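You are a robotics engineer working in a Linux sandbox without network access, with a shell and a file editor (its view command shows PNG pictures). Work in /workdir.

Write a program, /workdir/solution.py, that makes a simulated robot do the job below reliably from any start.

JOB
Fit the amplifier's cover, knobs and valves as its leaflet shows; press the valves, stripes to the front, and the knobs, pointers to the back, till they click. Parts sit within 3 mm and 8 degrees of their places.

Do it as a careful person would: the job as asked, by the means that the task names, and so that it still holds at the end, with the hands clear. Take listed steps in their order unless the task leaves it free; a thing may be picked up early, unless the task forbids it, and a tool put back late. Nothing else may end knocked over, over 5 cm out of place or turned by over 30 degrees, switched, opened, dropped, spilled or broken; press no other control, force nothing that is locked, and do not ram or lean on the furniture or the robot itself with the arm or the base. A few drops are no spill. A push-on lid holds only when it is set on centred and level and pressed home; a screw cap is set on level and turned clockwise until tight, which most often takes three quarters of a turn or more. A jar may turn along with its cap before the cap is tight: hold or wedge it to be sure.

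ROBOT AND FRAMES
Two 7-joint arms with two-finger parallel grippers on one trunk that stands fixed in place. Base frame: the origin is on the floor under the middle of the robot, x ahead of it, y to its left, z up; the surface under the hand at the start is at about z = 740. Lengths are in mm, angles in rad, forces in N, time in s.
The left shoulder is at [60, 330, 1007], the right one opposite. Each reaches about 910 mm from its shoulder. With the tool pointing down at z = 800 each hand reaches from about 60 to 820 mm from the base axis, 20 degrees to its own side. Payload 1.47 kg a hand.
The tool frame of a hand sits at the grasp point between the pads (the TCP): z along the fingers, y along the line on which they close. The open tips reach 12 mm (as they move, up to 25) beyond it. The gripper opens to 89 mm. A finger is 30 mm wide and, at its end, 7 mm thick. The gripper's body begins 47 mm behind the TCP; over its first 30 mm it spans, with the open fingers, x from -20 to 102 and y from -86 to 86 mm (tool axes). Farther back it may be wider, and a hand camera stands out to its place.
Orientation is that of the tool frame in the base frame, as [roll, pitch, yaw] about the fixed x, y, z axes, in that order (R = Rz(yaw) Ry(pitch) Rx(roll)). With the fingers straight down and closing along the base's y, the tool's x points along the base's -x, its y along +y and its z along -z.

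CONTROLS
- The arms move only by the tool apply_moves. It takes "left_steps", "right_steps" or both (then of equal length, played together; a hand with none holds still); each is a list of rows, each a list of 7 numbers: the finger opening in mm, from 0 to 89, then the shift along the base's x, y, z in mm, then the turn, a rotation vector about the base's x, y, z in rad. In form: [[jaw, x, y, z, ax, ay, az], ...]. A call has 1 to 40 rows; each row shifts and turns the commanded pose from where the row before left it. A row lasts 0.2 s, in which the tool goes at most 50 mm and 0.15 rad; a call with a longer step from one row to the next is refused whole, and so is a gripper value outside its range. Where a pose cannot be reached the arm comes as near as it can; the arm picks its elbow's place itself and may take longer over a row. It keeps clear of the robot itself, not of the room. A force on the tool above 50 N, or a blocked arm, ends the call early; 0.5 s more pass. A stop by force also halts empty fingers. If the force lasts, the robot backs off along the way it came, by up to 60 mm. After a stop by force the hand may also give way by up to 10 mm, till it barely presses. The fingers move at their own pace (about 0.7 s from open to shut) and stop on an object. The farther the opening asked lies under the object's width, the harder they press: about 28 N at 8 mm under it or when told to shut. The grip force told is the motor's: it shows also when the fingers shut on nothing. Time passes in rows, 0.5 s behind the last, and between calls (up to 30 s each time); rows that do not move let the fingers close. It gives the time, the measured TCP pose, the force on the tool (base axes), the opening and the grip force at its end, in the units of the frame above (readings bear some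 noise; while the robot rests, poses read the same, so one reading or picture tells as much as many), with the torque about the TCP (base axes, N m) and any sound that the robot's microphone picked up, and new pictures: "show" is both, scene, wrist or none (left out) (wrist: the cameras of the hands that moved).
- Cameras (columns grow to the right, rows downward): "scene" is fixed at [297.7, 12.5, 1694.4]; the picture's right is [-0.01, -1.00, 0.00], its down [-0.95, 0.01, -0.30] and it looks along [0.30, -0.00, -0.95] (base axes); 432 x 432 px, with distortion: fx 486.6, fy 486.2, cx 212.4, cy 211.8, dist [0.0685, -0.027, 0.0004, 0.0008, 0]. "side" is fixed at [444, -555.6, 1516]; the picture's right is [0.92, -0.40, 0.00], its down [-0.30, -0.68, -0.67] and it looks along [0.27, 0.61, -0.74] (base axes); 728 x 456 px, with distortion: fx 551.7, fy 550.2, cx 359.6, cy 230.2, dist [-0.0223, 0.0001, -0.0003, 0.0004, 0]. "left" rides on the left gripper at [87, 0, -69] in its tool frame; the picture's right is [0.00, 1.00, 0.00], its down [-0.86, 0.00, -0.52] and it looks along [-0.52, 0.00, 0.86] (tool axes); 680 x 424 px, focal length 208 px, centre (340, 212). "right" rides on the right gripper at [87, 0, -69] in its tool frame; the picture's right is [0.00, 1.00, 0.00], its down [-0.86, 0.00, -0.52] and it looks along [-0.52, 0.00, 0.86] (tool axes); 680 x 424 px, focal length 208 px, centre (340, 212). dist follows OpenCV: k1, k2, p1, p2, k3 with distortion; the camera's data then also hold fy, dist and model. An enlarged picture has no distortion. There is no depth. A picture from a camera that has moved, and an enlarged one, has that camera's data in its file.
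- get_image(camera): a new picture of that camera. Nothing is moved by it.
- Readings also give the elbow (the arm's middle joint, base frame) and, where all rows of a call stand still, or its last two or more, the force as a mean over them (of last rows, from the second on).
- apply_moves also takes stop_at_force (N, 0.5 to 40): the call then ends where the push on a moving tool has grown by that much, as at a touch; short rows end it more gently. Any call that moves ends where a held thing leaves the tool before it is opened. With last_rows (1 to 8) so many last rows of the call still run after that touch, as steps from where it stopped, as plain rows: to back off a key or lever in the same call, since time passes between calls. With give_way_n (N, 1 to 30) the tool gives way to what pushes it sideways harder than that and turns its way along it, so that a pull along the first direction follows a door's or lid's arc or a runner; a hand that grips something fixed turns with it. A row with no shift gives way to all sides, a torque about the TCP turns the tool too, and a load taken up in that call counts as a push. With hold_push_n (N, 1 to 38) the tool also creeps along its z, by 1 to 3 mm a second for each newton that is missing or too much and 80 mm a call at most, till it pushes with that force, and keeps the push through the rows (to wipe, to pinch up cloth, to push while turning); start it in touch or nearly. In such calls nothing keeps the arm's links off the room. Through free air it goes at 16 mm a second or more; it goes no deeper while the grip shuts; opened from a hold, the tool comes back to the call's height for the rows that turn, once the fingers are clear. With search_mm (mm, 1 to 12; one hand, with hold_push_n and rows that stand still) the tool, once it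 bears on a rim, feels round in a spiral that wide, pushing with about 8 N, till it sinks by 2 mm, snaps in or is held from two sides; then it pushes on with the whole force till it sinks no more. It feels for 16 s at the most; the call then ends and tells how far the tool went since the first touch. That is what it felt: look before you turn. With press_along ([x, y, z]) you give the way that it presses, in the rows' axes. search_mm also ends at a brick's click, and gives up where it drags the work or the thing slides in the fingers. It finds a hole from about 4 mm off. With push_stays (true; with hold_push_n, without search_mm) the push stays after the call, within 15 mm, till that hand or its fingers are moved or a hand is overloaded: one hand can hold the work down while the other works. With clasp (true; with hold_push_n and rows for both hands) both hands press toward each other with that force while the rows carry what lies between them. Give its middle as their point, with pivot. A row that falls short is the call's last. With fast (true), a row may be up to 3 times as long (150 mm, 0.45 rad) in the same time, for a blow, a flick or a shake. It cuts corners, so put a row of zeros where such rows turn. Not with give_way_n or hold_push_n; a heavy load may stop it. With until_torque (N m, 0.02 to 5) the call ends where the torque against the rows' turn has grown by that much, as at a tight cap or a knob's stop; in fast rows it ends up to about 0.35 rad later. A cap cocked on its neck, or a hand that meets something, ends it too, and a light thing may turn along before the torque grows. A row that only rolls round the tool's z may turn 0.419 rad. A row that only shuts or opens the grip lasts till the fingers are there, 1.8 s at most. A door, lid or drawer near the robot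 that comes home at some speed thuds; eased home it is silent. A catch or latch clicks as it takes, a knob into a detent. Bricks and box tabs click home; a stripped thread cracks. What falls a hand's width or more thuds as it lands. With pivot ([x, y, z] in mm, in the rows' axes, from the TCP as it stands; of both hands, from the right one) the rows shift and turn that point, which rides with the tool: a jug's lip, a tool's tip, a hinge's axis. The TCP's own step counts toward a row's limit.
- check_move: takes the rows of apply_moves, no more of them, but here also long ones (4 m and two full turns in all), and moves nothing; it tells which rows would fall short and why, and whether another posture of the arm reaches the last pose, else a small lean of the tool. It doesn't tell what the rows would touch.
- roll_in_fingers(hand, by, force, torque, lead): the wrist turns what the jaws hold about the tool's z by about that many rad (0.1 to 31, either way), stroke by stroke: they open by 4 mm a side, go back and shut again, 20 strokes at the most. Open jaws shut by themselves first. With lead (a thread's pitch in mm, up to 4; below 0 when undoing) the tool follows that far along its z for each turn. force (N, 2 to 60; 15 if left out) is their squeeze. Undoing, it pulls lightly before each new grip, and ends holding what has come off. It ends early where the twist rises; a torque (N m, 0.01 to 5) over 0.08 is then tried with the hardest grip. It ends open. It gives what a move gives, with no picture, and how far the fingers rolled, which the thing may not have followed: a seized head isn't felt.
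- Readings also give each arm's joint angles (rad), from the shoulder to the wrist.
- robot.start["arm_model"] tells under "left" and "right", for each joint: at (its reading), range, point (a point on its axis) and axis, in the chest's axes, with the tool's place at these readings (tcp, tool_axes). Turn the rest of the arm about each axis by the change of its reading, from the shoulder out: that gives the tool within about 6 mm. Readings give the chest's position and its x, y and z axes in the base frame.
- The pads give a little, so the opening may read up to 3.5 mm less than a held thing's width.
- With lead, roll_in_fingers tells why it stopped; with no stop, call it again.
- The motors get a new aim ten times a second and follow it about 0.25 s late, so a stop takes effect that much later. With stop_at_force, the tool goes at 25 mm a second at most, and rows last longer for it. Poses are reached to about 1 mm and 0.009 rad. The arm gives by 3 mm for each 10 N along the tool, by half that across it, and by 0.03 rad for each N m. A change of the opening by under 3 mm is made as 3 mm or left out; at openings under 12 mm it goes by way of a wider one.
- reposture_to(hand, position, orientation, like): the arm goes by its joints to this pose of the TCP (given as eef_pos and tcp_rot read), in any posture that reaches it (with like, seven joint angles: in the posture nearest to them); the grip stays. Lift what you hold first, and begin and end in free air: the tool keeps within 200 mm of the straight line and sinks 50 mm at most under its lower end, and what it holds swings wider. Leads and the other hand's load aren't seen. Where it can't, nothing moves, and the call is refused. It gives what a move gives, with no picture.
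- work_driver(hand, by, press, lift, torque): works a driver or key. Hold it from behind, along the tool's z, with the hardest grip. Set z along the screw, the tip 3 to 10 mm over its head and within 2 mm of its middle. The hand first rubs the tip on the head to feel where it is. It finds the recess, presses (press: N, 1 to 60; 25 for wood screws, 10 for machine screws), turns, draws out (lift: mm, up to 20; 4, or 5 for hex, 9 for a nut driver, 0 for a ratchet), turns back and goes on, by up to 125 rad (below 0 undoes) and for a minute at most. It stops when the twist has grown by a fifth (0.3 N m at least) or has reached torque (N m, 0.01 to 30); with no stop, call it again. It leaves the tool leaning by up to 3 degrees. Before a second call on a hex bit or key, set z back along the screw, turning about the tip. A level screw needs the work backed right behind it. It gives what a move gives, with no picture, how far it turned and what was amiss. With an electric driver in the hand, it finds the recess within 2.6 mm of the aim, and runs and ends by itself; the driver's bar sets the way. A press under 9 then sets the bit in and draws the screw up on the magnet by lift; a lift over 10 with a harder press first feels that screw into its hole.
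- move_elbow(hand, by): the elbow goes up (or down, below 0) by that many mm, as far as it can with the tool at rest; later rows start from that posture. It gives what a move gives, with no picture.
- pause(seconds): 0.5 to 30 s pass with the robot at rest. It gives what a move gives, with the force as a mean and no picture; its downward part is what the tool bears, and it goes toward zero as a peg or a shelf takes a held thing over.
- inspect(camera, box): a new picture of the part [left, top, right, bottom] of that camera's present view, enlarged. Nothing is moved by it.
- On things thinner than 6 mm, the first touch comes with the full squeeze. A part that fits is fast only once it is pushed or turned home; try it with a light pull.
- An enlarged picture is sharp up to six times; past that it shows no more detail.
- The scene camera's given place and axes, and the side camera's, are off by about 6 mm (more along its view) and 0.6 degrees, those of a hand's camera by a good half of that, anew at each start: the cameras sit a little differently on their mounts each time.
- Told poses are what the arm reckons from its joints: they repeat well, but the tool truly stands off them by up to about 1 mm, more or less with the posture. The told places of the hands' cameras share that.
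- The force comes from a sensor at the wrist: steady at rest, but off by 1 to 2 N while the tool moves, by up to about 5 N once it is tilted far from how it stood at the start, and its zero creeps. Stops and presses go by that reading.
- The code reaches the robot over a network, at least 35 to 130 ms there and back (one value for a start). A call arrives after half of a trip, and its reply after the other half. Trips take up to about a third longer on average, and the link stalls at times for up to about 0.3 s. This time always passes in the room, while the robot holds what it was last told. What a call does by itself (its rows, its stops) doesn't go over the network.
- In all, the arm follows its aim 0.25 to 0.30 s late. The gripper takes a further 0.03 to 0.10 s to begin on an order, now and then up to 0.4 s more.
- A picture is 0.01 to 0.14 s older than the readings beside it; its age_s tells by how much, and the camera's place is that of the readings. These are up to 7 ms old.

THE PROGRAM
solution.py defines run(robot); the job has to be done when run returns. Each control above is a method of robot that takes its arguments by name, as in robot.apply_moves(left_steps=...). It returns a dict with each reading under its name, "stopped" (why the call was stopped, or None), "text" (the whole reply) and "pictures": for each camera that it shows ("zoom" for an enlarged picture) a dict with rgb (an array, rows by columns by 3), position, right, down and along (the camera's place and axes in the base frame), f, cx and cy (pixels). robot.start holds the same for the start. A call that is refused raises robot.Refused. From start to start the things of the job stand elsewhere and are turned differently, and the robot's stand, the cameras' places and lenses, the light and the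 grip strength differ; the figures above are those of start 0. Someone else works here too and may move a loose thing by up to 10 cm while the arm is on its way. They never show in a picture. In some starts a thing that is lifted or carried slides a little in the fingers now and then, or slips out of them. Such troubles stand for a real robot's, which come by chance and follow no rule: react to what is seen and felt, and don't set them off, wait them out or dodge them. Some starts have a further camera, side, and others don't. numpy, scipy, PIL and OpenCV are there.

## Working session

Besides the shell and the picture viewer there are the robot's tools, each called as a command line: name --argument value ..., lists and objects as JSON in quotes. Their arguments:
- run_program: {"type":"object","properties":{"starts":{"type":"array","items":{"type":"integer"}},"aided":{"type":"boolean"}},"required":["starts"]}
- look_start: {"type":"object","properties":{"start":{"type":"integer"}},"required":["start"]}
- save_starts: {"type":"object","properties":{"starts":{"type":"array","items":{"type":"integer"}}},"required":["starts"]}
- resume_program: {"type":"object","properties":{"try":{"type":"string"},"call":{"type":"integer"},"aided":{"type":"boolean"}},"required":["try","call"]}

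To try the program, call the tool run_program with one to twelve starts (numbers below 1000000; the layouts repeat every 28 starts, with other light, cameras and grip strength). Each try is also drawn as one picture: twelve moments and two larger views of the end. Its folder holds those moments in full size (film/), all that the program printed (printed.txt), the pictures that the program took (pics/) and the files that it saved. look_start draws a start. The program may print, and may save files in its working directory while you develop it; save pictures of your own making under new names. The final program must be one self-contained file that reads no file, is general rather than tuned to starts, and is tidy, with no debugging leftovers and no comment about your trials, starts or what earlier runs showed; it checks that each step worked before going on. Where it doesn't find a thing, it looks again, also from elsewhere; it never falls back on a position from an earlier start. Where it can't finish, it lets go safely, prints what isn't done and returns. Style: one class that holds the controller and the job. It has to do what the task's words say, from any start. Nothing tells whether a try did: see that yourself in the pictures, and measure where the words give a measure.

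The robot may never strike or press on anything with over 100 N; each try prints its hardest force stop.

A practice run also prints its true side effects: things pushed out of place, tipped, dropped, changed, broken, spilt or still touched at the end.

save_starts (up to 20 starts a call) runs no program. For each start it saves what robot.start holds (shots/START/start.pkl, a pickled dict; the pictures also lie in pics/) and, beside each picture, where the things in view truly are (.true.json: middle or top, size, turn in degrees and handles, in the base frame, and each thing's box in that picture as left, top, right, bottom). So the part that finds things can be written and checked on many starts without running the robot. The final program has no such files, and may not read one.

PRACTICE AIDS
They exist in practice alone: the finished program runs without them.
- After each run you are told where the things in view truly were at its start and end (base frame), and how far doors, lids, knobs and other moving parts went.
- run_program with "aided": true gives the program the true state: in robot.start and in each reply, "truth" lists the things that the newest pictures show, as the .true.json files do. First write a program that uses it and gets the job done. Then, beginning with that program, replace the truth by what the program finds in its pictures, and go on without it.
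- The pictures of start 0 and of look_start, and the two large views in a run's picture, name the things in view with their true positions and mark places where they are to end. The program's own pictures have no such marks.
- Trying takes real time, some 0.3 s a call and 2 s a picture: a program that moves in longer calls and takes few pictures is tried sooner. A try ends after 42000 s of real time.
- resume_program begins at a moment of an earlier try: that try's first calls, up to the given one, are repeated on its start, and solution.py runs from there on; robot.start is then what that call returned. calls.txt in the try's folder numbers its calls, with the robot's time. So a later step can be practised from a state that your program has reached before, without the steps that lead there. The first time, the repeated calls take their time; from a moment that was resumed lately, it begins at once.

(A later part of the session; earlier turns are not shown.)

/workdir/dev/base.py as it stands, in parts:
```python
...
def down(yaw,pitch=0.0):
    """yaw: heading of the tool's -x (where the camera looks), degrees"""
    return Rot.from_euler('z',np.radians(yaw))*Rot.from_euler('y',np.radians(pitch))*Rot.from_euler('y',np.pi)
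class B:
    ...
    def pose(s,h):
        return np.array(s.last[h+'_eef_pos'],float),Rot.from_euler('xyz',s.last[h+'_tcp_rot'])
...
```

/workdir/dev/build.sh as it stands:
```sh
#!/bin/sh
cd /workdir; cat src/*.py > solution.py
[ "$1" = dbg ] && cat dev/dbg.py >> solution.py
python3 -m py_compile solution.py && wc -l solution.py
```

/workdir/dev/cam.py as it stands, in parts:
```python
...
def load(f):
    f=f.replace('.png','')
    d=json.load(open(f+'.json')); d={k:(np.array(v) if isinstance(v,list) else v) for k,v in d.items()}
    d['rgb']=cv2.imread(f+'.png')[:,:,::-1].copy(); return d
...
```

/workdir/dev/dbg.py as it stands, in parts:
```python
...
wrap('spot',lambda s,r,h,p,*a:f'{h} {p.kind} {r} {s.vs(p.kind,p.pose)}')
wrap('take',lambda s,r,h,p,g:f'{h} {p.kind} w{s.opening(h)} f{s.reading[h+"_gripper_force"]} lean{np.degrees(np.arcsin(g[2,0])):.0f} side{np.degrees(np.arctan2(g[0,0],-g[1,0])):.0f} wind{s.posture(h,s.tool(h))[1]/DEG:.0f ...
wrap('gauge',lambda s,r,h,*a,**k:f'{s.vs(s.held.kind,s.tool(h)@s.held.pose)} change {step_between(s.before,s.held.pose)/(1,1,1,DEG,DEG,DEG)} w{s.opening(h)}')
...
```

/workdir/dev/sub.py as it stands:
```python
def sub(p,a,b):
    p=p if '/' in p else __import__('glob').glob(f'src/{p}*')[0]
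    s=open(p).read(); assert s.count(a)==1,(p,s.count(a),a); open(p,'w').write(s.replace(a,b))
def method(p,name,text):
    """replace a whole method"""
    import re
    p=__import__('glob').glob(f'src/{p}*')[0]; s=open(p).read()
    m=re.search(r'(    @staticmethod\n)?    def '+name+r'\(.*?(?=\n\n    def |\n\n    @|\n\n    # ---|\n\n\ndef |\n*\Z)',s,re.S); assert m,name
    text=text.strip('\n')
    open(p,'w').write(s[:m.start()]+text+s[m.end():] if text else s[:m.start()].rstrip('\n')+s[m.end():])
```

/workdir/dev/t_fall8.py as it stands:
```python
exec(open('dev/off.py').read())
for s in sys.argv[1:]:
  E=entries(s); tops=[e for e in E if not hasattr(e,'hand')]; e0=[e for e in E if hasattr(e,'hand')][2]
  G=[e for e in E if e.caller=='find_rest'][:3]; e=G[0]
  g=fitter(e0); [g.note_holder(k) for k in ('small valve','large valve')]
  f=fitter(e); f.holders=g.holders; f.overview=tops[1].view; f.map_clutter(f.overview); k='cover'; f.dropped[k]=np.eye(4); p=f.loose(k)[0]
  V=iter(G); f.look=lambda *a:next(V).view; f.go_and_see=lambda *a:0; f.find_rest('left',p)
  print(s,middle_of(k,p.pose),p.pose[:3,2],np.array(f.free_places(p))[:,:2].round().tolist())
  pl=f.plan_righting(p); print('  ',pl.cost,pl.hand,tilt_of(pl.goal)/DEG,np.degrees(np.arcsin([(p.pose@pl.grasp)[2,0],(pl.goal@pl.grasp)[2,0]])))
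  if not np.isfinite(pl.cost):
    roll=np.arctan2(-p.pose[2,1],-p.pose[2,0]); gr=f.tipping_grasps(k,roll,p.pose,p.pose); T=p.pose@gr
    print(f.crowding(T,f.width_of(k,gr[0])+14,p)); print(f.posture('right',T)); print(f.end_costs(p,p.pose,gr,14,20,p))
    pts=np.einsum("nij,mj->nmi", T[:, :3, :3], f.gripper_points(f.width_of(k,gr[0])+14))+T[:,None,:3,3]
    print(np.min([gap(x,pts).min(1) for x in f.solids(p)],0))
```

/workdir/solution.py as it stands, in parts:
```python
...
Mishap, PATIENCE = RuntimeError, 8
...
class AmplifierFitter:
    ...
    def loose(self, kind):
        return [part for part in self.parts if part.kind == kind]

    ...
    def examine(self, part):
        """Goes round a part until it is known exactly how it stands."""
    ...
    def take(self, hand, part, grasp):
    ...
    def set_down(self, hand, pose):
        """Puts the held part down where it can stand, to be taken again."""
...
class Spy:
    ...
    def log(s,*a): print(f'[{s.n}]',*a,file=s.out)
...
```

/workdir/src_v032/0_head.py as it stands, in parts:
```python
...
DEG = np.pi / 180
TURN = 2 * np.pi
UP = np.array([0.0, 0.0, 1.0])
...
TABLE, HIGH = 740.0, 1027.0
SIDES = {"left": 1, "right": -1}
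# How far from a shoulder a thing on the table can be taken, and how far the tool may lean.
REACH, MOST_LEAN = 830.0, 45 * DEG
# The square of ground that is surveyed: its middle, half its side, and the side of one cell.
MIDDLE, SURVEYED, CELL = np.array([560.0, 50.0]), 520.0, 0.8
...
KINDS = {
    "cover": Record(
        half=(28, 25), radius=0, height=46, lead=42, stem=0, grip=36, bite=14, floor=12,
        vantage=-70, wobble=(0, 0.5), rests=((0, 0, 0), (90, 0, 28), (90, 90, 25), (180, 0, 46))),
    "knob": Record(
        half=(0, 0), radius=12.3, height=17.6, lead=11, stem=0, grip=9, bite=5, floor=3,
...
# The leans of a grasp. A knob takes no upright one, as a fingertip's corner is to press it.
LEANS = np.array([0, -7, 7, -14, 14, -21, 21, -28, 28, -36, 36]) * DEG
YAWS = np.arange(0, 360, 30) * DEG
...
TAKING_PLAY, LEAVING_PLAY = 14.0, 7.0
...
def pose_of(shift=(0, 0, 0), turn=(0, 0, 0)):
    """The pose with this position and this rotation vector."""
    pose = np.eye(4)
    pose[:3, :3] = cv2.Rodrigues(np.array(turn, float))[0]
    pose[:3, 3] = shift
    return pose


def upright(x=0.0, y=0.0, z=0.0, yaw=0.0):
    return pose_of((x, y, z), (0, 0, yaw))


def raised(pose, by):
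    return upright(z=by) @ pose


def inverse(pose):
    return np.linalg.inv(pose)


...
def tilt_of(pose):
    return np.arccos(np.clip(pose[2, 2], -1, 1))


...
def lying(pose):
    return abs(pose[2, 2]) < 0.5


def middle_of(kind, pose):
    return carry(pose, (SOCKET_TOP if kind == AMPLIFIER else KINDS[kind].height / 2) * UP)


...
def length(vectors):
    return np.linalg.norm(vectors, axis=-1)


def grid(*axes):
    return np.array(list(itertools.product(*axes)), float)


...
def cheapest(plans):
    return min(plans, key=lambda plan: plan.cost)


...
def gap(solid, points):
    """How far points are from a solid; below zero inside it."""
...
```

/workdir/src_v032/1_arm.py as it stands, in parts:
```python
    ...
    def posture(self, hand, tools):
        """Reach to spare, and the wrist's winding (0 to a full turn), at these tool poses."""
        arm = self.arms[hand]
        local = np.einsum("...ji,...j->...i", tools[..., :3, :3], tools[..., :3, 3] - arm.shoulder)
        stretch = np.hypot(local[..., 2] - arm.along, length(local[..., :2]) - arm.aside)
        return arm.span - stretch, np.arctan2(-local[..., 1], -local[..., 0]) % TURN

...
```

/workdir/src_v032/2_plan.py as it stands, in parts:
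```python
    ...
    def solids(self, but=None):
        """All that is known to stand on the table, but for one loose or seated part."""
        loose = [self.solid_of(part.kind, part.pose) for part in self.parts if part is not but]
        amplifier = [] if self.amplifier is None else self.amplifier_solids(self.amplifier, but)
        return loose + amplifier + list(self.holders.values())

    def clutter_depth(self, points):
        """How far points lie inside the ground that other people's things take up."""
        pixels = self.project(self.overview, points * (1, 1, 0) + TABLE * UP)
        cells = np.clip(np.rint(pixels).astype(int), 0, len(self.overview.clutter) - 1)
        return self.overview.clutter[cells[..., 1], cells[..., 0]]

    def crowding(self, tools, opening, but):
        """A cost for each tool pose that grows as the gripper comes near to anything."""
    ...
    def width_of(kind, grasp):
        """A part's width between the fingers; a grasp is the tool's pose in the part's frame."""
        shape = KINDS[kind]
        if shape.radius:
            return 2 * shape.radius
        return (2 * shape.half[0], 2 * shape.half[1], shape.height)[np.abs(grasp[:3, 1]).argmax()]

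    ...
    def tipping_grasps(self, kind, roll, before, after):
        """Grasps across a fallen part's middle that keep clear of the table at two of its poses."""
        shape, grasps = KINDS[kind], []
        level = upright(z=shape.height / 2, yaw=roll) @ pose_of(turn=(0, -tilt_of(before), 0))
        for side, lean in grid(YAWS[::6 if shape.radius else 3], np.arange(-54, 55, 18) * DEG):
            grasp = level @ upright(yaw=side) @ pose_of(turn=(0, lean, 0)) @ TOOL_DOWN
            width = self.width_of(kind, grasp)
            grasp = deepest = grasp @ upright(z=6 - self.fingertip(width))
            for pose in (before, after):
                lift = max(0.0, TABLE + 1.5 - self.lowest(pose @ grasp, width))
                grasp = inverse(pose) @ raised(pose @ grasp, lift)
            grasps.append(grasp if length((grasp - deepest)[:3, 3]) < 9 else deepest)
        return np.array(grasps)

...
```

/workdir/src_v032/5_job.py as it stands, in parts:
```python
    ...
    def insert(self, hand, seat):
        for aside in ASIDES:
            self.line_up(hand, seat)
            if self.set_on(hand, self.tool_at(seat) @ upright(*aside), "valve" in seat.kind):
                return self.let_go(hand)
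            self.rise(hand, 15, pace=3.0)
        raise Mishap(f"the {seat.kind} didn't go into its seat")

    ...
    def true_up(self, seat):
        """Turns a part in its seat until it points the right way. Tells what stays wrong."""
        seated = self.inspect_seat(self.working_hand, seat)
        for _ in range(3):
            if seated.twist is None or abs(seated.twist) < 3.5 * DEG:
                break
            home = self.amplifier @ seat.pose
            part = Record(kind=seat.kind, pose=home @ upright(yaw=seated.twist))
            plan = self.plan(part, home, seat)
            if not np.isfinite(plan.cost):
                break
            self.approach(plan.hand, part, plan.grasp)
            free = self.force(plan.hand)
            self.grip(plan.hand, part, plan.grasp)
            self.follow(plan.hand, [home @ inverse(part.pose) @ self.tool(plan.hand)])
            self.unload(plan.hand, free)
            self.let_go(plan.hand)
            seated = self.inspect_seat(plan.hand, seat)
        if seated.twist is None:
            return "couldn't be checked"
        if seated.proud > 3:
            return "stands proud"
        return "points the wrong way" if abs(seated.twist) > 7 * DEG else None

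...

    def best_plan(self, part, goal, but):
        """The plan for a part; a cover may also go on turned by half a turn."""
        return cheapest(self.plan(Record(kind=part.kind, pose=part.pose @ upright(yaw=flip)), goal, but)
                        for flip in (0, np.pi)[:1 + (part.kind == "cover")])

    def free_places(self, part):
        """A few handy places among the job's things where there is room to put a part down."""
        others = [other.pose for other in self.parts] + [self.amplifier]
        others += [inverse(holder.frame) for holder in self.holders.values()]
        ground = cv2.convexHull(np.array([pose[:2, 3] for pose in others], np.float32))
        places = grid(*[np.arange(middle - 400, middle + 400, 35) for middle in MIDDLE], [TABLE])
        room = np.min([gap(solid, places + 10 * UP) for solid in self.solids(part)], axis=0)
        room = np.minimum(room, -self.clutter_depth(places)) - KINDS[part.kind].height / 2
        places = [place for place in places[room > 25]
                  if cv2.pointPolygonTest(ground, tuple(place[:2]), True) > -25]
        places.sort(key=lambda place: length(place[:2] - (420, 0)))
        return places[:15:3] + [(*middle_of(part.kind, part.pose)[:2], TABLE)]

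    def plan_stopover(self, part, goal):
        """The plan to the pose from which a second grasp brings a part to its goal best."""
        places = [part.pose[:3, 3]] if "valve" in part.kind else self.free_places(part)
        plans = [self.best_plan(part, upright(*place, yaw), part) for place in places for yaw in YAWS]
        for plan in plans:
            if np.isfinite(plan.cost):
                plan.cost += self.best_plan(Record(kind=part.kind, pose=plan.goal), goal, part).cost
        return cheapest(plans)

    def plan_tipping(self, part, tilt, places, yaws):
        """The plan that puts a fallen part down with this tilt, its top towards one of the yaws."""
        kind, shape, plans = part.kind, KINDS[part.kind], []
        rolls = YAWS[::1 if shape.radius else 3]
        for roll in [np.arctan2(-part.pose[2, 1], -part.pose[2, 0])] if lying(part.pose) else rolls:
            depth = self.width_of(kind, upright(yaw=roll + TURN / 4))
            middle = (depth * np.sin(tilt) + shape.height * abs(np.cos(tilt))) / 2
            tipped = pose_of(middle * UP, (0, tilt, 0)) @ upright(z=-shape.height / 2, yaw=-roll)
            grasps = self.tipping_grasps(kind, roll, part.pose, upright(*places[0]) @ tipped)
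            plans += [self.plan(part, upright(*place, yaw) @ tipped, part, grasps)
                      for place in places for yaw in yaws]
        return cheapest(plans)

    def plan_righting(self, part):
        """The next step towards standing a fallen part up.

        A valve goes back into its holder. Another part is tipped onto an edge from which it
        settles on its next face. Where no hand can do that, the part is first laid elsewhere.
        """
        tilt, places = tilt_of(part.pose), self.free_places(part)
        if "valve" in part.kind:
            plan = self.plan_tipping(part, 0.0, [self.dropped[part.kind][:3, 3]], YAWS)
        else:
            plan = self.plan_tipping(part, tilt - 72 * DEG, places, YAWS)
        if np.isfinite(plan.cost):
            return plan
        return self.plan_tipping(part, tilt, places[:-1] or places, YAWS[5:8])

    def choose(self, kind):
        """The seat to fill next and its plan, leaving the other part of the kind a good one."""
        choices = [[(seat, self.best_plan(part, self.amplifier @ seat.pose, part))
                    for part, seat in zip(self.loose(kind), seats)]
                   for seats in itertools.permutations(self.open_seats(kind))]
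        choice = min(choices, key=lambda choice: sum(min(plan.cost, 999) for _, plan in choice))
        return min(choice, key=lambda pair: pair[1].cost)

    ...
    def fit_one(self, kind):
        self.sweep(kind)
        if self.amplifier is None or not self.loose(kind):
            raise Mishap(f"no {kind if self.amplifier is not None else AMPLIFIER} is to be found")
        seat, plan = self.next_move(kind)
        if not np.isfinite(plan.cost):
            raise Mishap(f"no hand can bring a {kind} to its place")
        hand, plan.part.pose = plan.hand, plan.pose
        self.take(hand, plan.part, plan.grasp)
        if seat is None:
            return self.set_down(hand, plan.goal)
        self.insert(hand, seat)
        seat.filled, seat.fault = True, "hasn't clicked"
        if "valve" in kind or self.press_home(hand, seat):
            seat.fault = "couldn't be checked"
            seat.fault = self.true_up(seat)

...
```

View /workdir/view/a.png

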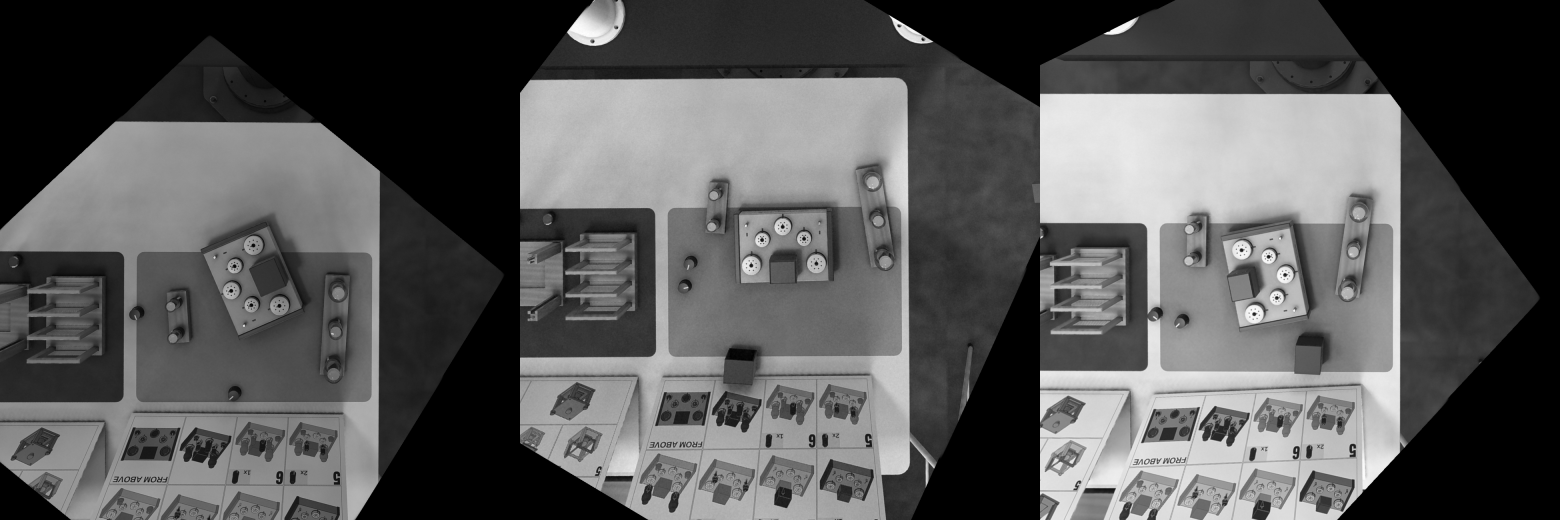

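```bash
cd /workdir && python3 - <<'E'
import sys; sys.path.insert(0,'dev')
from sub import *
sub('0','REACH, MOST_LEAN = 830.0, 45 * DEG','REACH, MOST_LEAN = 865.0, 51 * DEG')
sub('0','LEANS = np.array([0, -7, 7, -14, 14, -21, 21, -28, 28, -36, 36]) * DEG','LEANS = np.array([0, -7, 7, -14, 14, -21, 21, -28, 28, -36, 36, -43, 43, -50, 50]) * DEG')
method('2','end_costs','''
    def end_costs(self, kind, pose, grasps, play, lift, but):
        """For each hand, what each grasp costs with a part at a pose and `lift` above it."""
        tools = pose @ grasps
        widths = np.array([self.width_of(kind, grasp) for grasp in grasps])
        leans = np.arccos(np.clip(-tools[:, 2, 2], -1, 1)) / DEG
        common = np.where(leans > 57, np.inf, (leans / 11) ** 2 / 2)
        for width in set(widths):
            common[widths == width] += self.crowding(tools[widths == width], width + play, but)
        costs = {}
        for hand in SIDES:
            spare, winding = self.posture(hand, tools)
            spare = np.minimum(spare, self.posture(hand, raised(tools, lift))[0])
            to_stop = (np.pi - np.abs(winding - np.pi)) / DEG
            strain = np.interp(spare, (11, 20, 45), (9, 3, 0))
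            strain += np.interp(to_stop, (20, 45), (4, 0))
            costs[hand] = np.where((spare < 11) | (to_stop < 20), np.inf, common + strain)
        return costs
''')
method('2','plan','''
    def plan(self, part, start, goal, grasps=None):
        """The cheapest hand and grasp that bring a loose or seated part from one pose to another.

        A valve is best held so that the hand's camera sees its stripe.
        """
        kind = part.kind
        grasps = self.grasps(kind) if grasps is None else grasps
        taking = self.end_costs(kind, start, grasps, TAKING_PLAY, 20, part)
        leaving = self.end_costs(kind, goal, grasps, LEAVING_PLAY, KINDS[kind].lead + 10, part)
        off_stripe = np.abs(np.arctan2(grasps[:, 0, 0], -grasps[:, 1, 0])) * ("valve" in kind)
        blindness = np.interp(off_stripe / DEG, (0, 40, 70), (0, 0.5, 6))
        plans = []
        for hand in SIDES:
            swing = self.posture(hand, goal @ grasps)[1] - self.posture(hand, start @ grasps)[1]
            costs = taking[hand] + leaving[hand] + blindness
            costs += 0.3 * np.abs(swing) + (hand != self.working_hand)
            best = costs.argmin()
            plans.append(Record(cost=costs[best], hand=hand, grasp=grasps[best], part=part,
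                                start=start, goal=goal))
        return cheapest(plans)
''')
sub('5','plan = self.plan(part, home, seat)','plan = self.plan(seat, part.pose, home)')
method('5','best_plan','''
    def best_plan(self, part, start, goal):
        """Like plan, but a cover may also arrive turned by half a turn."""
        return cheapest(self.plan(part, start @ upright(yaw=flip), goal)
                        for flip in (0, np.pi)[:1 + (part.kind == "cover")])
''')
method('5','free_places','''
    def free_places(self, part):
        """A part's own place, and a few handy ones where there is room to put it down.

        The table is only trusted between the job's things and where the hands started.
        """
        poses = [other.pose for other in self.parts] + [self.amplifier]
        poses += [inverse(holder.frame) for holder in self.holders.values()]
        starts = [self.robot.start[hand + "_eef_pos"][:2] for hand in SIDES]
        ground = cv2.convexHull(np.array([pose[:2, 3] for pose in poses] + starts, np.float32))
        places = grid(*[np.arange(middle - 400, middle + 400, 20) for middle in MIDDLE], [TABLE])
        inside = np.array([cv2.pointPolygonTest(ground, (x, y), True) for x, y, _ in places])
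        room = np.min([gap(solid, places + 10 * UP) for solid in self.solids(part)], axis=0)
        room = np.minimum(room, -self.clutter_depth(places)) - KINDS[part.kind].height / 2
        merit = np.minimum(room, 80) - length(places[:, :2] - (420, 0)) / 8
        merit[(room < 25) | (inside < -25)] = -np.inf
        chosen = [(*middle_of(part.kind, part.pose)[:2], TABLE)]
        while len(chosen) < 6 and np.isfinite(merit.max()):
            chosen.append(places[merit.argmax()])
            merit[length(places - chosen[-1]) < 70] = -np.inf
        return chosen
''')
method('5','plan_stopover','''
    def plan_stopover(self, part, goal):
        """The plan to the pose from which a second grasp brings a part to its goal best."""
        places = [part.pose[:3, 3]] if "valve" in part.kind else self.free_places(part)
        plans = [self.best_plan(part, part.pose, upright(*place, yaw))
                 for place in places for yaw in YAWS]
        for plan in plans:
            if np.isfinite(plan.cost):
                plan.cost += self.best_plan(part, plan.goal, goal).cost
        return cheapest(plans)
''')
method('5','plan_tipping','''
    def tipping_plans(self, part, start, tilt, places):
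        """Plans that put a fallen part down with this tilt, at any place and turned any way."""
        kind, shape, plans = part.kind, KINDS[part.kind], []
        rolls = YAWS[::1 if shape.radius else 3]
        for roll in [np.arctan2(-start[2, 1], -start[2, 0])] if lying(start) else rolls:
            depth = self.width_of(kind, upright(yaw=roll + TURN / 4))
            middle = (depth * np.sin(tilt) + shape.height * abs(np.cos(tilt))) / 2
            tipped = pose_of(middle * UP, (0, tilt, 0)) @ upright(z=-shape.height / 2, yaw=-roll)
            grasps = self.tipping_grasps(kind, roll, start, upright(*places[0]) @ tipped)
            plans += [self.plan(part, start, upright(*place, yaw) @ tipped, grasps)
                      for place in places for yaw in YAWS]
        return plans

    def plan_raising(self, part, start, places):
        """The plan that brings a fallen part nearer to standing.

        A valve goes back into its holder. Another part is tipped onto an edge from which it
        settles on its next face.
        """
        if "valve" in part.kind:
            return cheapest(self.tipping_plans(part, start, 0, [self.dropped[part.kind][:3, 3]]))
        return cheapest(self.tipping_plans(part, start, tilt_of(start) - 72 * DEG, places))
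''')
method('5','plan_righting','''
    def plan_righting(self, part):
        """The plan that raises a fallen part, or else lays it where a hand can raise it."""
        places = self.free_places(part)
        plans = [self.plan_raising(part, part.pose, places)]
        if plans[0].cost > 60:
            for plan in self.tipping_plans(part, part.pose, tilt_of(part.pose), places):
                if np.isfinite(plan.cost) and len(plans) < 80:
                    place = *middle_of(part.kind, plan.goal)[:2], TABLE
                    plan.cost += 15 + self.plan_raising(part, plan.goal, [place]).cost
                    plans.append(plan)
        return cheapest(plans)
''')
sub('5','self.best_plan(part, self.amplifier @ seat.pose, part))','self.best_plan(part, part.pose, self.amplifier @ seat.pose))')
sub('5','hand, plan.part.pose = plan.hand, plan.pose','hand, plan.part.pose = plan.hand, plan.start')
sub('dev/dbg.py','np.arcsin(g[2,0])','np.arcsin(np.clip(g[2,0],-1,1))')
sub('dev/t_fall8.py','f.end_costs(p,p.pose','f.end_costs(k,p.pose')
E
dev/build.sh dbg; python3 - <<'E'
import pickle,glob
for p in sorted(glob.glob('/workdir/shots/*/start.pkl'))[:40]:
    s=pickle.load(open(p,'rb')); print(p.split('/')[-2],[round(x) for x in s['left_eef_pos'][:2]+s['right_eef_pos'][:2]],end='; ')
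E
time python3 dev/t_fall8.py 033_start114 032_start106 032_start117 032_start112 032_start113
```

```text
1631 solution.py
0 [427, 179, 414, -207]; 1 [440, 142, 414, -207]; 10 [406, 223, 460, -658]; 11 [370, 278, 462, -22]; 12 [429, 470, 462, -10]; 13 [474, 233, 422, -188]; 14 [346, 182, 445, -126]; 15 [426, 179, 374, -114]; 16 [430, 170, 425, -183]; 17 [448, 119, 523, -302]; 18 [374, 116, 425, -184]; 19 [435, 158, 421, -192]; 2 [564, 314, 380, -94]; 20 [438, 151, 590, -288]; 21 [375, 114, 463, -185]; 22 [441, 140, 573, -287]; 23 [426, 182, 374, -119]; 24 [363, 148, 412, -212]; 25 [419, 196, 420, -193]; 26 [398, 236, 367, -138]; 27 [435, 258, 375, -115]; 28 [362, 149, 373, -118]; 29 [497, 93, 420, -271]; 3 [399, 235, 359, -155]; 30 [394, 243, 382, -89]; 31 [359, 156, 438, -150]; 32 [402, 228, 469, -224]; 33 [344, 187, 451, -100]; 34 [364, 145, 491, -301]; 35 [362, 150, 439, -143]; 36 [387, 253, 437, -151]; 37 [452, 666, 400, -234]; 38 [455, 239, 422, -190]; 39 [399, 377, 387, -62]; 4 [402, 230, 420, -195]; 5 [380, 264, 432, -166]; 6 [483, 99, 402, -229]; 7 [421, 192, 417, -202]; 8 [356, 162, 377, -105]; 9 [423, 187, 421, -192]; 033_start114 [759.01 -36.17 765.  ] [ 1.   -0.07 -0.  ] [[759.0, -36.0], [380.0, 30.0], [680.0, -70.0], [380.0, 110.0], [680.0, 70.0], [400.0, -170.0]]
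   38.459988593077085 right 90.00000000000001 [-18. -18.]
032_start106 [727.88  -4.58 765.  ] [0.97 0.25 0.  ] [[728.0, -5.0], [420.0, -10.0], [420.0, 70.0], [420.0, -90.0], [420.0, 150.0], [420.0, -170.0]]
   inf left 18.000000000000007 [-54. -54.]
[  inf   inf   inf 14.39  5.36 14.96 19.69   inf   inf   inf   inf   inf   inf   inf   inf 20.27 16.24  9.58   inf   inf   inf   inf   inf   inf   inf   inf   inf   inf]
(array([ 138.33,  112.93,   56.93,  -18.54, -101.74, -183.5 , -257.21,  -11.08,   -3.74,   -6.33,  -18.59,  -39.25,  -66.18,  -96.62, -257.21, -183.5 , -101.74,  -18.54,   56.93,  112.93,  138.33,
        -96.62,  -66.18,  -39.25,  -18.59,   -6.33,   -3.74,  -11.08]), array([5.71, 5.96, 6.05, 6.08, 6.09, 6.08, 6.05, 1.72, 1.6 , 1.48, 1.37, 1.28, 1.22, 1.2 , 2.91, 2.94, 2.95, 2.94, 2.9 , 2.82, 2.57, 4.34, 4.37, 4.42, 4.51, 4.62, 4.74, 4.86]))
{'left': array([inf, inf, inf, inf, inf, inf, inf, inf, inf, inf, inf, inf, inf, inf, inf, inf, inf, inf, inf, inf, inf, inf, inf, inf, inf, inf, inf, inf]), 'right': array([inf, inf, inf, inf, inf, inf, inf, inf, inf, inf, inf, inf, inf, inf, inf, inf, inf, inf, inf, inf, inf, inf, inf, inf, inf, inf, inf, inf])}
[-20.02 -21.14  -3.25   3.61  12.66  14.05  16.78  -3.84  -4.94  -5.96  -6.8  -13.81 -18.27 -18.87  16.78  14.05  12.66  11.47  -3.25 -14.66 -19.83 -18.87 -18.27 -13.81  -6.8   -5.96  -4.94  -3.84]
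032_start117 [613.87 -24.01 765.  ] [ 0.89 -0.45 -0.  ] [[614.0, -24.0], [660.0, -50.0], [680.0, 30.0], [400.0, -170.0], [680.0, 110.0], [580.0, -50.0]]
   14.977054177107846 right 18.000000000000007 [-18.  54.]
032_start112 [683.9   45.69 768.  ] [-0.91 -0.42 -0.  ] [[684.0, 46.0], [420.0, 150.0], [400.0, -110.0], [400.0, 70.0], [720.0, -50.0], [720.0, 50.0]]
   11.718833833169047 left 18.000000000000007 [ 36. -36.]
032_start113 [774.74 -86.92 763.  ] [-0. -0.  1.] [[775.0, -87.0], [420.0, 10.0], [420.0, 90.0], [420.0, 170.0], [400.0, -170.0], [400.0, -70.0]]
   inf left 72.0 [-54. -54.]
[  inf 21.36 14.64  8.88  0.    2.1    inf   inf  0.    0.    1.2   9.71 20.08 24.     inf  2.1   0.    4.59 14.29 21.36 24.     inf 20.08 10.92  8.3   0.52  0.     inf]
(array([-229.04, -166.42,  -98.19,  -30.53,   29.24,   73.73,   98.22,   66.24,   49.33,   16.02,  -30.5 ,  -85.04, -141.79, -195.32,   98.22,   73.73,   29.24,  -30.53,  -98.19, -166.42, -229.04,
       -195.32, -141.79,  -85.04,  -30.5 ,   16.02,   49.33,   66.24]), array([3.85, 3.79, 3.78, 3.81, 3.91, 4.09, 4.4 , 4.84, 5.09, 5.27, 5.38, 5.44, 5.44, 5.39, 1.26, 0.95, 0.77, 0.67, 0.64, 0.65, 0.71, 2.25, 2.3 , 2.29, 2.24, 2.13, 1.95, 1.7 ]))
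{'left': array([ inf,  inf,  inf,  inf,  inf,  inf,  inf,  inf,  inf,  inf,  inf,  inf,  inf,  inf,  inf,  inf,  inf,  inf,  inf,  inf,  inf,  inf,  inf,  inf,  inf,  inf, 6.99,  inf]), 'right': array([ inf,  inf,  inf,  inf, 3.23, 6.88,  inf,  inf, 5.36, 7.04,  inf,  inf,  inf,  inf,  inf, 6.88, 3.39,  inf,  inf,  inf,  inf,  inf,  inf,  inf,  inf, 7.55, 5.36,  inf])}
[29.43 26.94 25.78 23.5  13.85  5.1  -1.44 -5.82 11.97 18.98 35.92 35.36 36.42 39.   -1.44  5.1  13.85 23.5  25.78 26.94 29.43 39.   36.42 35.36 35.92 23.49 11.97 -5.82]
real	3m54.489s
user	3m53.910s
sys	0m0.543s
```

```bash
cd /workdir && python3 - <<'E'
import sys; sys.path.insert(0,'dev')
from sub import *
sub('5','''        The table is only trusted between the job's things and where the hands started.
''','''        The table is only trusted among the job's things, and back to where the hands started.
''')
sub('5','''        starts = [self.robot.start[hand + "_eef_pos"][:2] for hand in SIDES]
        ground = cv2.convexHull(np.array([pose[:2, 3] for pose in poses] + starts, np.float32))
''','''        near = min(self.robot.start[hand + "_eef_pos"][0] for hand in SIDES)
        corners = [(x, pose[1, 3]) for pose in poses for x in (pose[0, 3], near)]
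        ground = cv2.convexHull(np.array(corners, np.float32))
''')
sub('2','np.arange(-54, 55, 18)','np.arange(-54, 55, 9)')
s=open('dev/t_fall8.py').read()
s=s[:s.index('  if not np.isfinite')].replace("pl=f.plan_righting(p); print('  ',","t0=time.time(); pl=f.plan_righting(p); print('  ',round(time.time()-t0),'s',")
open('dev/t_fall8.py','w').write(s)
E
dev/build.sh dbg; time python3 dev/t_fall8.py 033_start114 032_start106 032_start117
```

```text
1632 solution.py
033_start114 [759.01 -36.17 765.  ] [ 1.   -0.07 -0.  ] [[759.0, -36.0], [380.0, 30.0], [680.0, -70.0], [380.0, 110.0], [680.0, 70.0], [400.0, -150.0]]
   55 s 38.09452434320882 right 90.00000000000001 [27. 27.]
032_start106 [727.88  -4.58 765.  ] [0.97 0.25 0.  ] [[728.0, -5.0], [420.0, -10.0], [420.0, 70.0], [420.0, -90.0], [420.0, 150.0], [420.0, -170.0]]
   51 s 48.06027444739167 right 90.0 [9. 9.]
032_start117 [613.87 -24.01 765.  ] [ 0.89 -0.45 -0.  ] [[614.0, -24.0], [400.0, 250.0], [660.0, -50.0], [680.0, 30.0], [400.0, -170.0], [680.0, 110.0]]
   5 s 14.977054177107846 right 18.000000000000007 [-18.  54.]
real	2m18.120s
user	2m17.672s
sys	0m0.297s
```

```bash
cd /workdir && python3 - <<'E'
import sys; sys.path.insert(0,'dev')
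from sub import *
sub('5','near = min(self.robot.start[hand + "_eef_pos"][0] for hand in SIDES)','near = min(self.robot.start[hand + "_eef_pos"][0] for hand in SIDES) - 25')
sub('5','(inside < -25)','(inside < 0)')
E
cat > dev/e4.py <<'E'

class Far(Dbg):
    todo=['cover','knob']
    def fit_one(f,kind):
        if kind in f.todo and f.loose(kind):
            f.todo.remove(kind); p=f.loose(kind)[0]; f.examine(p)
            y=20; x={'cover':812,'knob':845}[kind]
            plan=cheapest(f.best_plan(p,p.pose,upright(x,0,TABLE,yaw)) for yaw in np.arange(0,360,10)*DEG)
            f.robot.log('NOTE far',kind,plan.cost)
            if np.isfinite(plan.cost):
                p.pose=plan.start; f.take(plan.hand,p,plan.grasp); f.set_down(plan.hand,plan.goal); raise Mishap('put far')
        if 'valve' in kind: raise KeyboardInterrupt
        super().fit_one(kind)
    def run(f):
        try: super().run()
        except KeyboardInterrupt: pass
Dbg=Far
E
dev/build.sh dbg; cat dev/e4.py >> solution.py
python3 - <<'E'
import json,glob
for p in sorted(glob.glob('/workdir/shots/*/pics/*scene.true.json'),key=lambda p:int(p.split('/')[3]))[:28]:
    T=json.load(open(p)); T=T if isinstance(T,list) else T.get('things',T)
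    d={t['name']:t for t in T}
    print(p.split('/')[3],[ (n[:7],[round(x) for x in d[n]['centre'][:2]]) for n in ('valve amplifier','panel holder') if n in d],end='; ')
E
```

```text
1632 solution.py
0 [('valve a', [527, 3]), ('panel h', [625, -350])]; 1 [('valve a', [594, -90]), ('panel h', [625, -450])]; 2 [('valve a', [521, 52]), ('panel h', [575, -300])]; 3 [('valve a', [686, 49])]; 4 [('valve a', [633, -1]), ('panel h', [625, -350])]; 5 [('valve a', [503, 93]), ('panel h', [575, -300])]; 6 [('valve a', [443, -49]), ('panel h', [575, -400])]; 7 [('valve a', [502, -15]), ('panel h', [625, -350])]; 8 [('valve a', [696, 71])]; 9 [('valve a', [690, -86]), ('panel h', [575, -300])]; 10 [('valve a', [600, 52])]; 11 [('valve a', [459, 156]), ('panel h', [575, -200])]; 12 [('valve a', [691, 296]), ('panel h', [625, -50])]; 13 [('valve a', [650, 15]), ('panel h', [625, -350])]; 14 [('valve a', [525, 54]), ('panel h', [575, -300])]; 15 [('valve a', [685, -68]), ('panel h', [575, -300])]; 16 [('valve a', [513, 3]), ('panel h', [625, -350])]; 17 [('valve a', [578, -85]), ('panel h', [625, -450])]; 18 [('valve a', [583, 2]), ('panel h', [625, -350])]; 19 [('valve a', [552, 15]), ('panel h', [675, -350])]; 20 [('valve a', [524, -33]), ('panel h', [675, -400])]; 21 [('valve a', [598, -14]), ('panel h', [625, -350])]; 22 [('valve a', [619, 15]), ('panel h', [625, -350])]; 23 [('valve a', [590, -10]), ('panel h', [575, -350])]; 24 [('valve a', [668, -21]), ('panel h', [625, -350])]; 25 [('valve a', [600, 23]), ('panel h', [625, -350])]; 26 [('valve a', [620, 48])]; 27 [('valve a', [676, 110]), ('panel h', [575, -250])]; 
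```

run_program --starts '[131,132]' --aided true

```text
start 131: the program ran to its end; ended at 514 s after 284 calls; force stops 0; side effects: none; picture: runs/034_start131/film.png
truly, at the start (base frame, mm): valve amplifier middle [552.0, 15.0, 783.0], turned 154.0 degrees; transformer cover middle [750.0, 82.0, 763.0], turned -84.0 degrees; large valve middle [751.0, 178.0, 790.0], turned -59.0 degrees; large valve middle [603.0, 202.0, 790.0], turned -154.0 degrees; rectifier valve middle [677.0, 190.0, 782.0], turned -129.0 degrees; small valve middle [779.0, -44.0, 777.0], turned -10.0 degrees; small valve middle [727.0, -74.0, 777.0], turned -95.0 degrees; control knob middle [672.0, -190.0, 749.0], turned -88.0 degrees; control knob middle [594.0, -249.0, 749.0], turned -31.0 degrees; long valve holder middle [677.0, 190.0, 748.0], turned -99.0 degrees
truly, at the end (base frame, mm): valve amplifier middle [552.0, 15.0, 783.0], turned 154.0 degrees; transformer cover middle [537.0, -18.0, 807.0], turned -26.0 degrees; large valve middle [751.0, 178.0, 790.0], turned -59.0 degrees; large valve middle [603.0, 202.0, 790.0], turned -154.0 degrees; rectifier valve middle [677.0, 190.0, 782.0], turned -129.0 degrees; small valve middle [779.0, -44.0, 777.0], turned -10.0 degrees; small valve middle [727.0, -74.0, 777.0], turned -95.0 degrees; control knob middle [509.0, 87.0, 793.0], turned 154.0 degrees; control knob middle [635.0, 26.0, 793.0], turned 154.0 degrees; long valve holder middle [677.0, 190.0, 748.0], turned -99.0 degrees; short valve holder middle [753.0, -59.0, 748.0], turned -60.0 degrees; thumb nut middle [569.0, -470.0, 748.0], turned -90.0 degrees; thumb nut middle [569.0, -540.0, 748.0], turned -90.0 degrees; gauze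 panel middle [612.0, -350.0, 787.0], turned -90.0 degrees; gauze panel middle [654.0, -350.0, 787.0], turned -90.0 degrees; cheese safe frame middle [678.0, -505.0, 797.0], turned -90.0 degrees
Interrupted: a cover isn't where it was seen.
Interrupted: put far.
filled 3 calls 284 t 513.6

start 132: the program ran to its end; ended at 556 s after 322 calls; force stops 0; side effects: none; picture: runs/034_start132/film.png
truly, at the start (base frame, mm): valve amplifier middle [524.0, -33.0, 783.0], turned 150.0 degrees; transformer cover middle [783.0, -160.0, 763.0], turned -37.0 degrees; large valve middle [754.0, 153.0, 790.0], turned -41.0 degrees; large valve middle [606.0, 129.0, 790.0], turned -136.0 degrees; rectifier valve middle [680.0, 141.0, 782.0], turned -111.0 degrees; small valve middle [707.0, -204.0, 777.0], turned -48.0 degrees; small valve middle [648.0, -196.0, 777.0], turned -133.0 degrees; control knob middle [641.0, -295.0, 749.0], turned -163.0 degrees; control knob middle [545.0, -225.0, 749.0], turned -39.0 degrees; gauze panel middle [612.0, -400.0, 787.0], turned -90.0 degrees; gauze panel middle [654.0, -400.0, 787.0], turned -90.0 degrees; gauze panel middle [696.0, -400.0, 787.0], turned -90.0 degrees; gauze panel middle [738.0, -400.0, 787.0], turned -90.0 degrees; short valve holder middle [677.0, -200.0, 748.0], turned -98.0 degrees; panel holder middle [675.0, -400.0, 748.0], turned -90.0 degrees; thumb nut middle [569.0, -520.0, 748.0], turned -90.0 degrees
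truly, at the end (base frame, mm): valve amplifier middle [524.0, -33.0, 783.0], turned 150.0 degrees; transformer cover middle [507.0, -65.0, 807.0], turned -30.0 degrees; large valve middle [754.0, 153.0, 790.0], turned -41.0 degrees; large valve middle [606.0, 129.0, 790.0], turned -136.0 degrees; rectifier valve middle [680.0, 141.0, 782.0], turned -111.0 degrees; small valve middle [707.0, -204.0, 777.0], turned -48.0 degrees; small valve middle [648.0, -196.0, 777.0], turned -133.0 degrees; control knob middle [608.0, -28.0, 793.0], turned 150.0 degrees; control knob middle [486.0, 41.0, 793.0], turned 151.0 degrees; long valve holder middle [680.0, 141.0, 748.0], turned -81.0 degrees; short valve holder middle [677.0, -200.0, 748.0], turned -98.0 degrees; thumb nut middle [569.0, -520.0, 748.0], turned -90.0 degrees; thumb nut middle [569.0, -590.0, 748.0], turned -90.0 degrees; gauze panel middle [612.0, -400.0, 787.0], turned -90.0 degrees; gauze panel middle [654.0, -400.0, 787.0], turned -90.0 degrees; cheese safe frame middle [678.0, -555.0, 797.0], turned -90.0 degrees
Interrupted: put far.
Interrupted: put far.
filled 3 calls 322 t 556.0
```

```bash
cd /workdir && for s in 131 132; do echo == $s; grep -E "NOTE|take|RAISED|gauge|set_on|spot|!" runs/034_start$s/log.txt | cut -c1-135; done
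```

```text
== 131
[24] spot left cover True err [ 0.1 -0.5  0. ] yaw -179.7 tilt 0/0 q0.74 
[24] NOTE far cover 27.818024053168358
[28] spot RAISED RuntimeError("a cover isn't where it was seen") q0.00
[28] take RAISED RuntimeError("a cover isn't where it was seen") q0.00
[46] spot left cover True err [0.6 0.  0. ] yaw 179.5 tilt 0/0 q0.68 
[50] spot left cover True err [0.2 0.4 0. ] yaw 179.5 tilt 0/0 q1.00 
[53] take left cover w56.2 f28.0 lean43 side-0 wind222 t149  
[56] gauge err [-0.1 -0.1 -0.3] yaw 179.9 tilt 1/0 change [-0.2  0.   0.5 -0.1  0.5  0.1] w56.2 q0.94 
[59] gauge err [ 0.9  0.8 -1.2] yaw -179.8 tilt 0/1 change [-0.1 -0.   0.1 -0.   0.1 -0. ] w56.2 q0.98 
[84] set_on True  
[100] spot right knob True err [-0.6 -0.1 -0.2] yaw 0.2 tilt 0/0 q0.88 
[100] NOTE far knob 24.003419306662114
[108] spot left knob True err [-0.4  0.2 -0.2] yaw -0.5 tilt 0/0 q0.86 
[114] take left knob w22.7 f28.2 lean43 side120 wind147 t264  
[117] gauge err [0.3 0.  0.5] yaw -0.4 tilt 0/0 change [ 0.1 -0.   0.1  0.1  0.  -0.1] w22.7 q0.53 
[139] set_on True  
[141] set_down NOTE [845.   0. 740.]  
[158] spot right knob True err [-0.7 -0.4 -0.2] yaw 0.5 tilt 0/0 q1.00 
[161] spot right knob True err [-0.7  0.1 -0.2] yaw 0.7 tilt 0/0 q0.93 
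[166] spot right knob True err [-0.3  0.1 -0.2] yaw 0.5 tilt 0/0 q0.90 
[174] take right knob w24.1 f27.8 lean-14 side-120 wind284 t375  
[177] gauge err [0.1 0.1 0.8] yaw 1.2 tilt 0/0 change [ 0.2  0.2 -0.1 -0.3 -0.  -1.2] w24.1 q0.88 
[180] gauge err [-0.2 -0.1  0.6] yaw 1.3 tilt 0/0 change [ 0.1  0.  -0.1  0.1 -0.   0.4] w24.1 q0.88 
[200] set_on True  
[218]   ! apply_moves None snap
[229] spot left knob True err [-0.4 -0.4 -0.2] yaw -0.1 tilt 0/0 q0.92 
[233] take left knob w22.7 f28.2 lean43 side120 wind150 t458  
[236] gauge err [-0.  -0.2 -0.4] yaw -0.1 tilt 0/0 change [ 0.2  0.1  0.2  0.2  0.  -0.2] w22.7 q0.44 
[239] gauge err [ 0.3  0.2 -0.5] yaw -0.0 tilt 0/0 change [-0.  0.  0.  0.  0. -0.] w22.7 q0.56 
[258] set_on True  
[276]   ! apply_moves None snap
== 132
[25] spot right cover True err [0.3 0.4 0. ] yaw 179.9 tilt 0/0 q0.76 
[25] NOTE far cover 12.91398834885933
[29] spot right cover True err [ 0.6 -0.   0. ] yaw 179.9 tilt 0/0 q0.94 
[37] take right cover w56.2 f27.7 lean36 side-0 wind235 t92  
[40] gauge err [ 0.2 -0.2 -0.7] yaw 179.9 tilt 2/0 change [-2.2  0.2 -1.  -0.1 -1.7 -0.1] w56.2 q0.96 
[64] set_on True  
[66] set_down NOTE [812.   0. 740.]  
[88] spot left cover True err [0.4 0.3 0. ] yaw 179.4 tilt 0/0 q0.82 
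[95] spot right cover True err [ 0.2 -0.2  0. ] yaw 179.6 tilt 0/0 q0.76 
[98] take right cover w56.2 f27.9 lean36 side-0 wind189 t212  
[101] gauge err [-0.1 -0.6 -1.2] yaw 179.6 tilt 1/0 change [-0.5  0.3 -0.3  0.1 -0.9 -0.2] w56.2 q0.93 
[104] gauge err [ 0.5 -0.4 -0.3] yaw -179.5 tilt 0/1 change [ 0.   0.  -0.  -0.  -0.  -0.1] w56.2 q0.96 
[127] set_on True  
[134] spot right knob True err [ 0.5 -0.2 -0.2] yaw 0.5 tilt 0/0 q0.90 
[134] NOTE far knob 18.102028646860187
[138] spot right knob True err [ 0.4 -0.2 -0.2] yaw 0.6 tilt 0/0 q0.75 
[146] take right knob w22.6 f27.8 lean43 side130 wind155 t294  
[149] gauge err [ 0.3 -0.7  0.7] yaw 0.7 tilt 0/0 change [ 0.2  0.3  0.  -0.2  0.1  0.3] w22.6 q0.61 
[170] set_on True  
[172] set_down NOTE [845.   0. 740.]  
[189] spot left knob True err [ 0.   1.1 -0.2] yaw 0.3 tilt 0/0 q1.00 
[194] spot right knob True err [ 0.1 -0.8 -0.2] yaw -0.1 tilt 0/0 q1.00 
[198] spot right knob True err [ 0.8 -0.3 -0.2] yaw 0.2 tilt 0/0 q0.82 
[206] take right knob w25.0 f27.9 lean-7 side-70 wind212 t415  
[209] gauge err [ 0.5 -0.9 -0.2] yaw 0.7 tilt 0/0 change [-0.3  0.3 -0.2 -0.1 -0.  -0.8] w25.0 q0.95 
[212] gauge err [1.1 0.  0.3] yaw 0.7 tilt 0/0 change [ 0.1  0.  -0.1 -0.  -0.  -0.1] w25.0 q0.95 
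[231] set_on True  
[251]   ! apply_moves None snap
[266] spot left knob True err [ 0.1  0.6 -0.2] yaw 0.3 tilt 0/0 q0.78 
[272] take left knob w22.6 f27.5 lean43 side120 wind217 t500  
[275] gauge err [-0.5  0.7  0.3] yaw -0.2 tilt 0/0 change [-0.   0.1 -0.1  0.1  0.1 -0.1] w22.6 q0.61 
[278] gauge err [ 0.2 -0.2  0.3] yaw 0.4 tilt 0/0 change [ 0.  -0.  -0.1  0.   0.1  0. ] w22.6 q0.67 
[297] set_on True  
[315]   ! apply_moves None snap
```

```bash
cd /workdir; dev/build.sh; python3 -m pyflakes solution.py 2>&1 | head -3; python3 -m pycodestyle --version 2>&1 | head -1; awk 'length>100{print FILENAME":"FNR": "$0}' src/*.py; python3 - <<'E'
import ast,re
s=open('/workdir/solution.py').read(); t=ast.parse(s)
names=[n.name for n in ast.walk(t) if isinstance(n,ast.FunctionDef)]
print('unused',[n for n in names if len(re.findall(r'\b'+n+r'\b',s))<2])
consts=set(re.findall(r'\b[A-Z][A-Z_]{2,}\b',s)); print('const once',[c for c in consts if len(re.findall(r'\b'+c+r'\b',s))<2])
print('no doc',[(n.name,n.end_lineno-n.lineno) for n in ast.walk(t) if isinstance(n,ast.FunctionDef) and not ast.get_docstring(n)])
E
```

```text
1563 solution.py
python3.13: No module named pyflakes
python3.13: No module named pycodestyle
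src/3_see.py:33:                 edges.append(bar(centre + (0, 22.5, 0), centre + (0, 15.5, 0), (1.4, 0, 0), DARK, 3))
src/3_see.py:39:                 edges += [ring(pin, 1.15, DARK, 4) for pin in ring(centre, 0.62 * base, 0, 8)[:, :3]]
src/3_see.py:49:         return Record(pose=pose, focal=picture["f"], centre=np.array([picture["cx"], picture["cy"]]),
src/3_see.py:99:             view.slopes[blur] = np.dstack(np.gradient(shade)[::-1]) * (2.5 * blur / level)[..., None]
src/3_see.py:109:         """A thing's edges in the base frame, less those behind screens or in line with the gripper."""
src/3_see.py:189:                 trials = [posed(change + nudge) for nudge in np.vstack([np.zeros(6), 1e-3 * np.eye(6)])]
src/3_see.py:257:         """By what share a part's mark would be lighter than both its sides, were it at this pose."""
src/3_see.py:272:         ends = self.sample(view.shade, self.project(view, carry(pose, [section, section + shape.height * UP])))
src/4_find.py:50:             matches = self.seek(view, kind, centre, radius, (), 24, rests) if self.missing(kind) else []
src/4_find.py:60:         """How far a match is to be trusted. A knob shows its pointer, and the cover's top is plain."""
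src/4_find.py:84:         """Whether a further part can be at a point: within reach, and clear of all that is known."""
src/5_job.py:49:             slid.quality += np.interp((pose - slid.pose)[2, 3], (1.5, 2, 4, 20), (-0.1, 0.03, 0, -0.1))
src/5_job.py:93:             if self.clicked or height < goal[2, 3] - 5 or load[2] > limit((touch or height) - height):
unused ['__init__']
const once ['INTER_LINEAR', 'MORPH_ELLIPSE', 'MORPH_CLOSE', 'MORPH_OPEN']
no doc [('upright', 1), ('raised', 1), ('inverse', 1), ('stepped', 3), ('yaw_of', 1), ('tilt_of', 1), ('fallen', 1), ('lying', 1), ('middle_of', 1), ('wrapped', 1), ('length', 1), ('grid', 1), ('best_of', 1), ('cheapest', 1), ('corners_of', 2), ('stroke', 3), ('ring', 3), ('coarser_than', 1), ('carry_edges', 2), ('run', 1), ('__init__', 20), ('tool', 2), ('force', 1), ('opening', 1), ('bearing', 2), ('rise', 3), ('set_jaw', 2), ('use', 5), ('use_nearest', 4), ('solid_of', 2), ('amplifier_solids', 8), ('amplifier_outline', 14), ('view_of', 6), ('project', 2), ('enlarge', 2), ('sample', 1), ('inward_normals', 5), ('open_seats', 1), ('loose', 1), ('missing', 1), ('find_amplifier', 4), ('load_solids', 3), ('screens', 1), ('grip', 11), ('take', 9), ('let_go', 3), ('insert', 6), ('fit_one', 15), ('fit_all', 6), ('run', 8), ('posed', 1)]
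```

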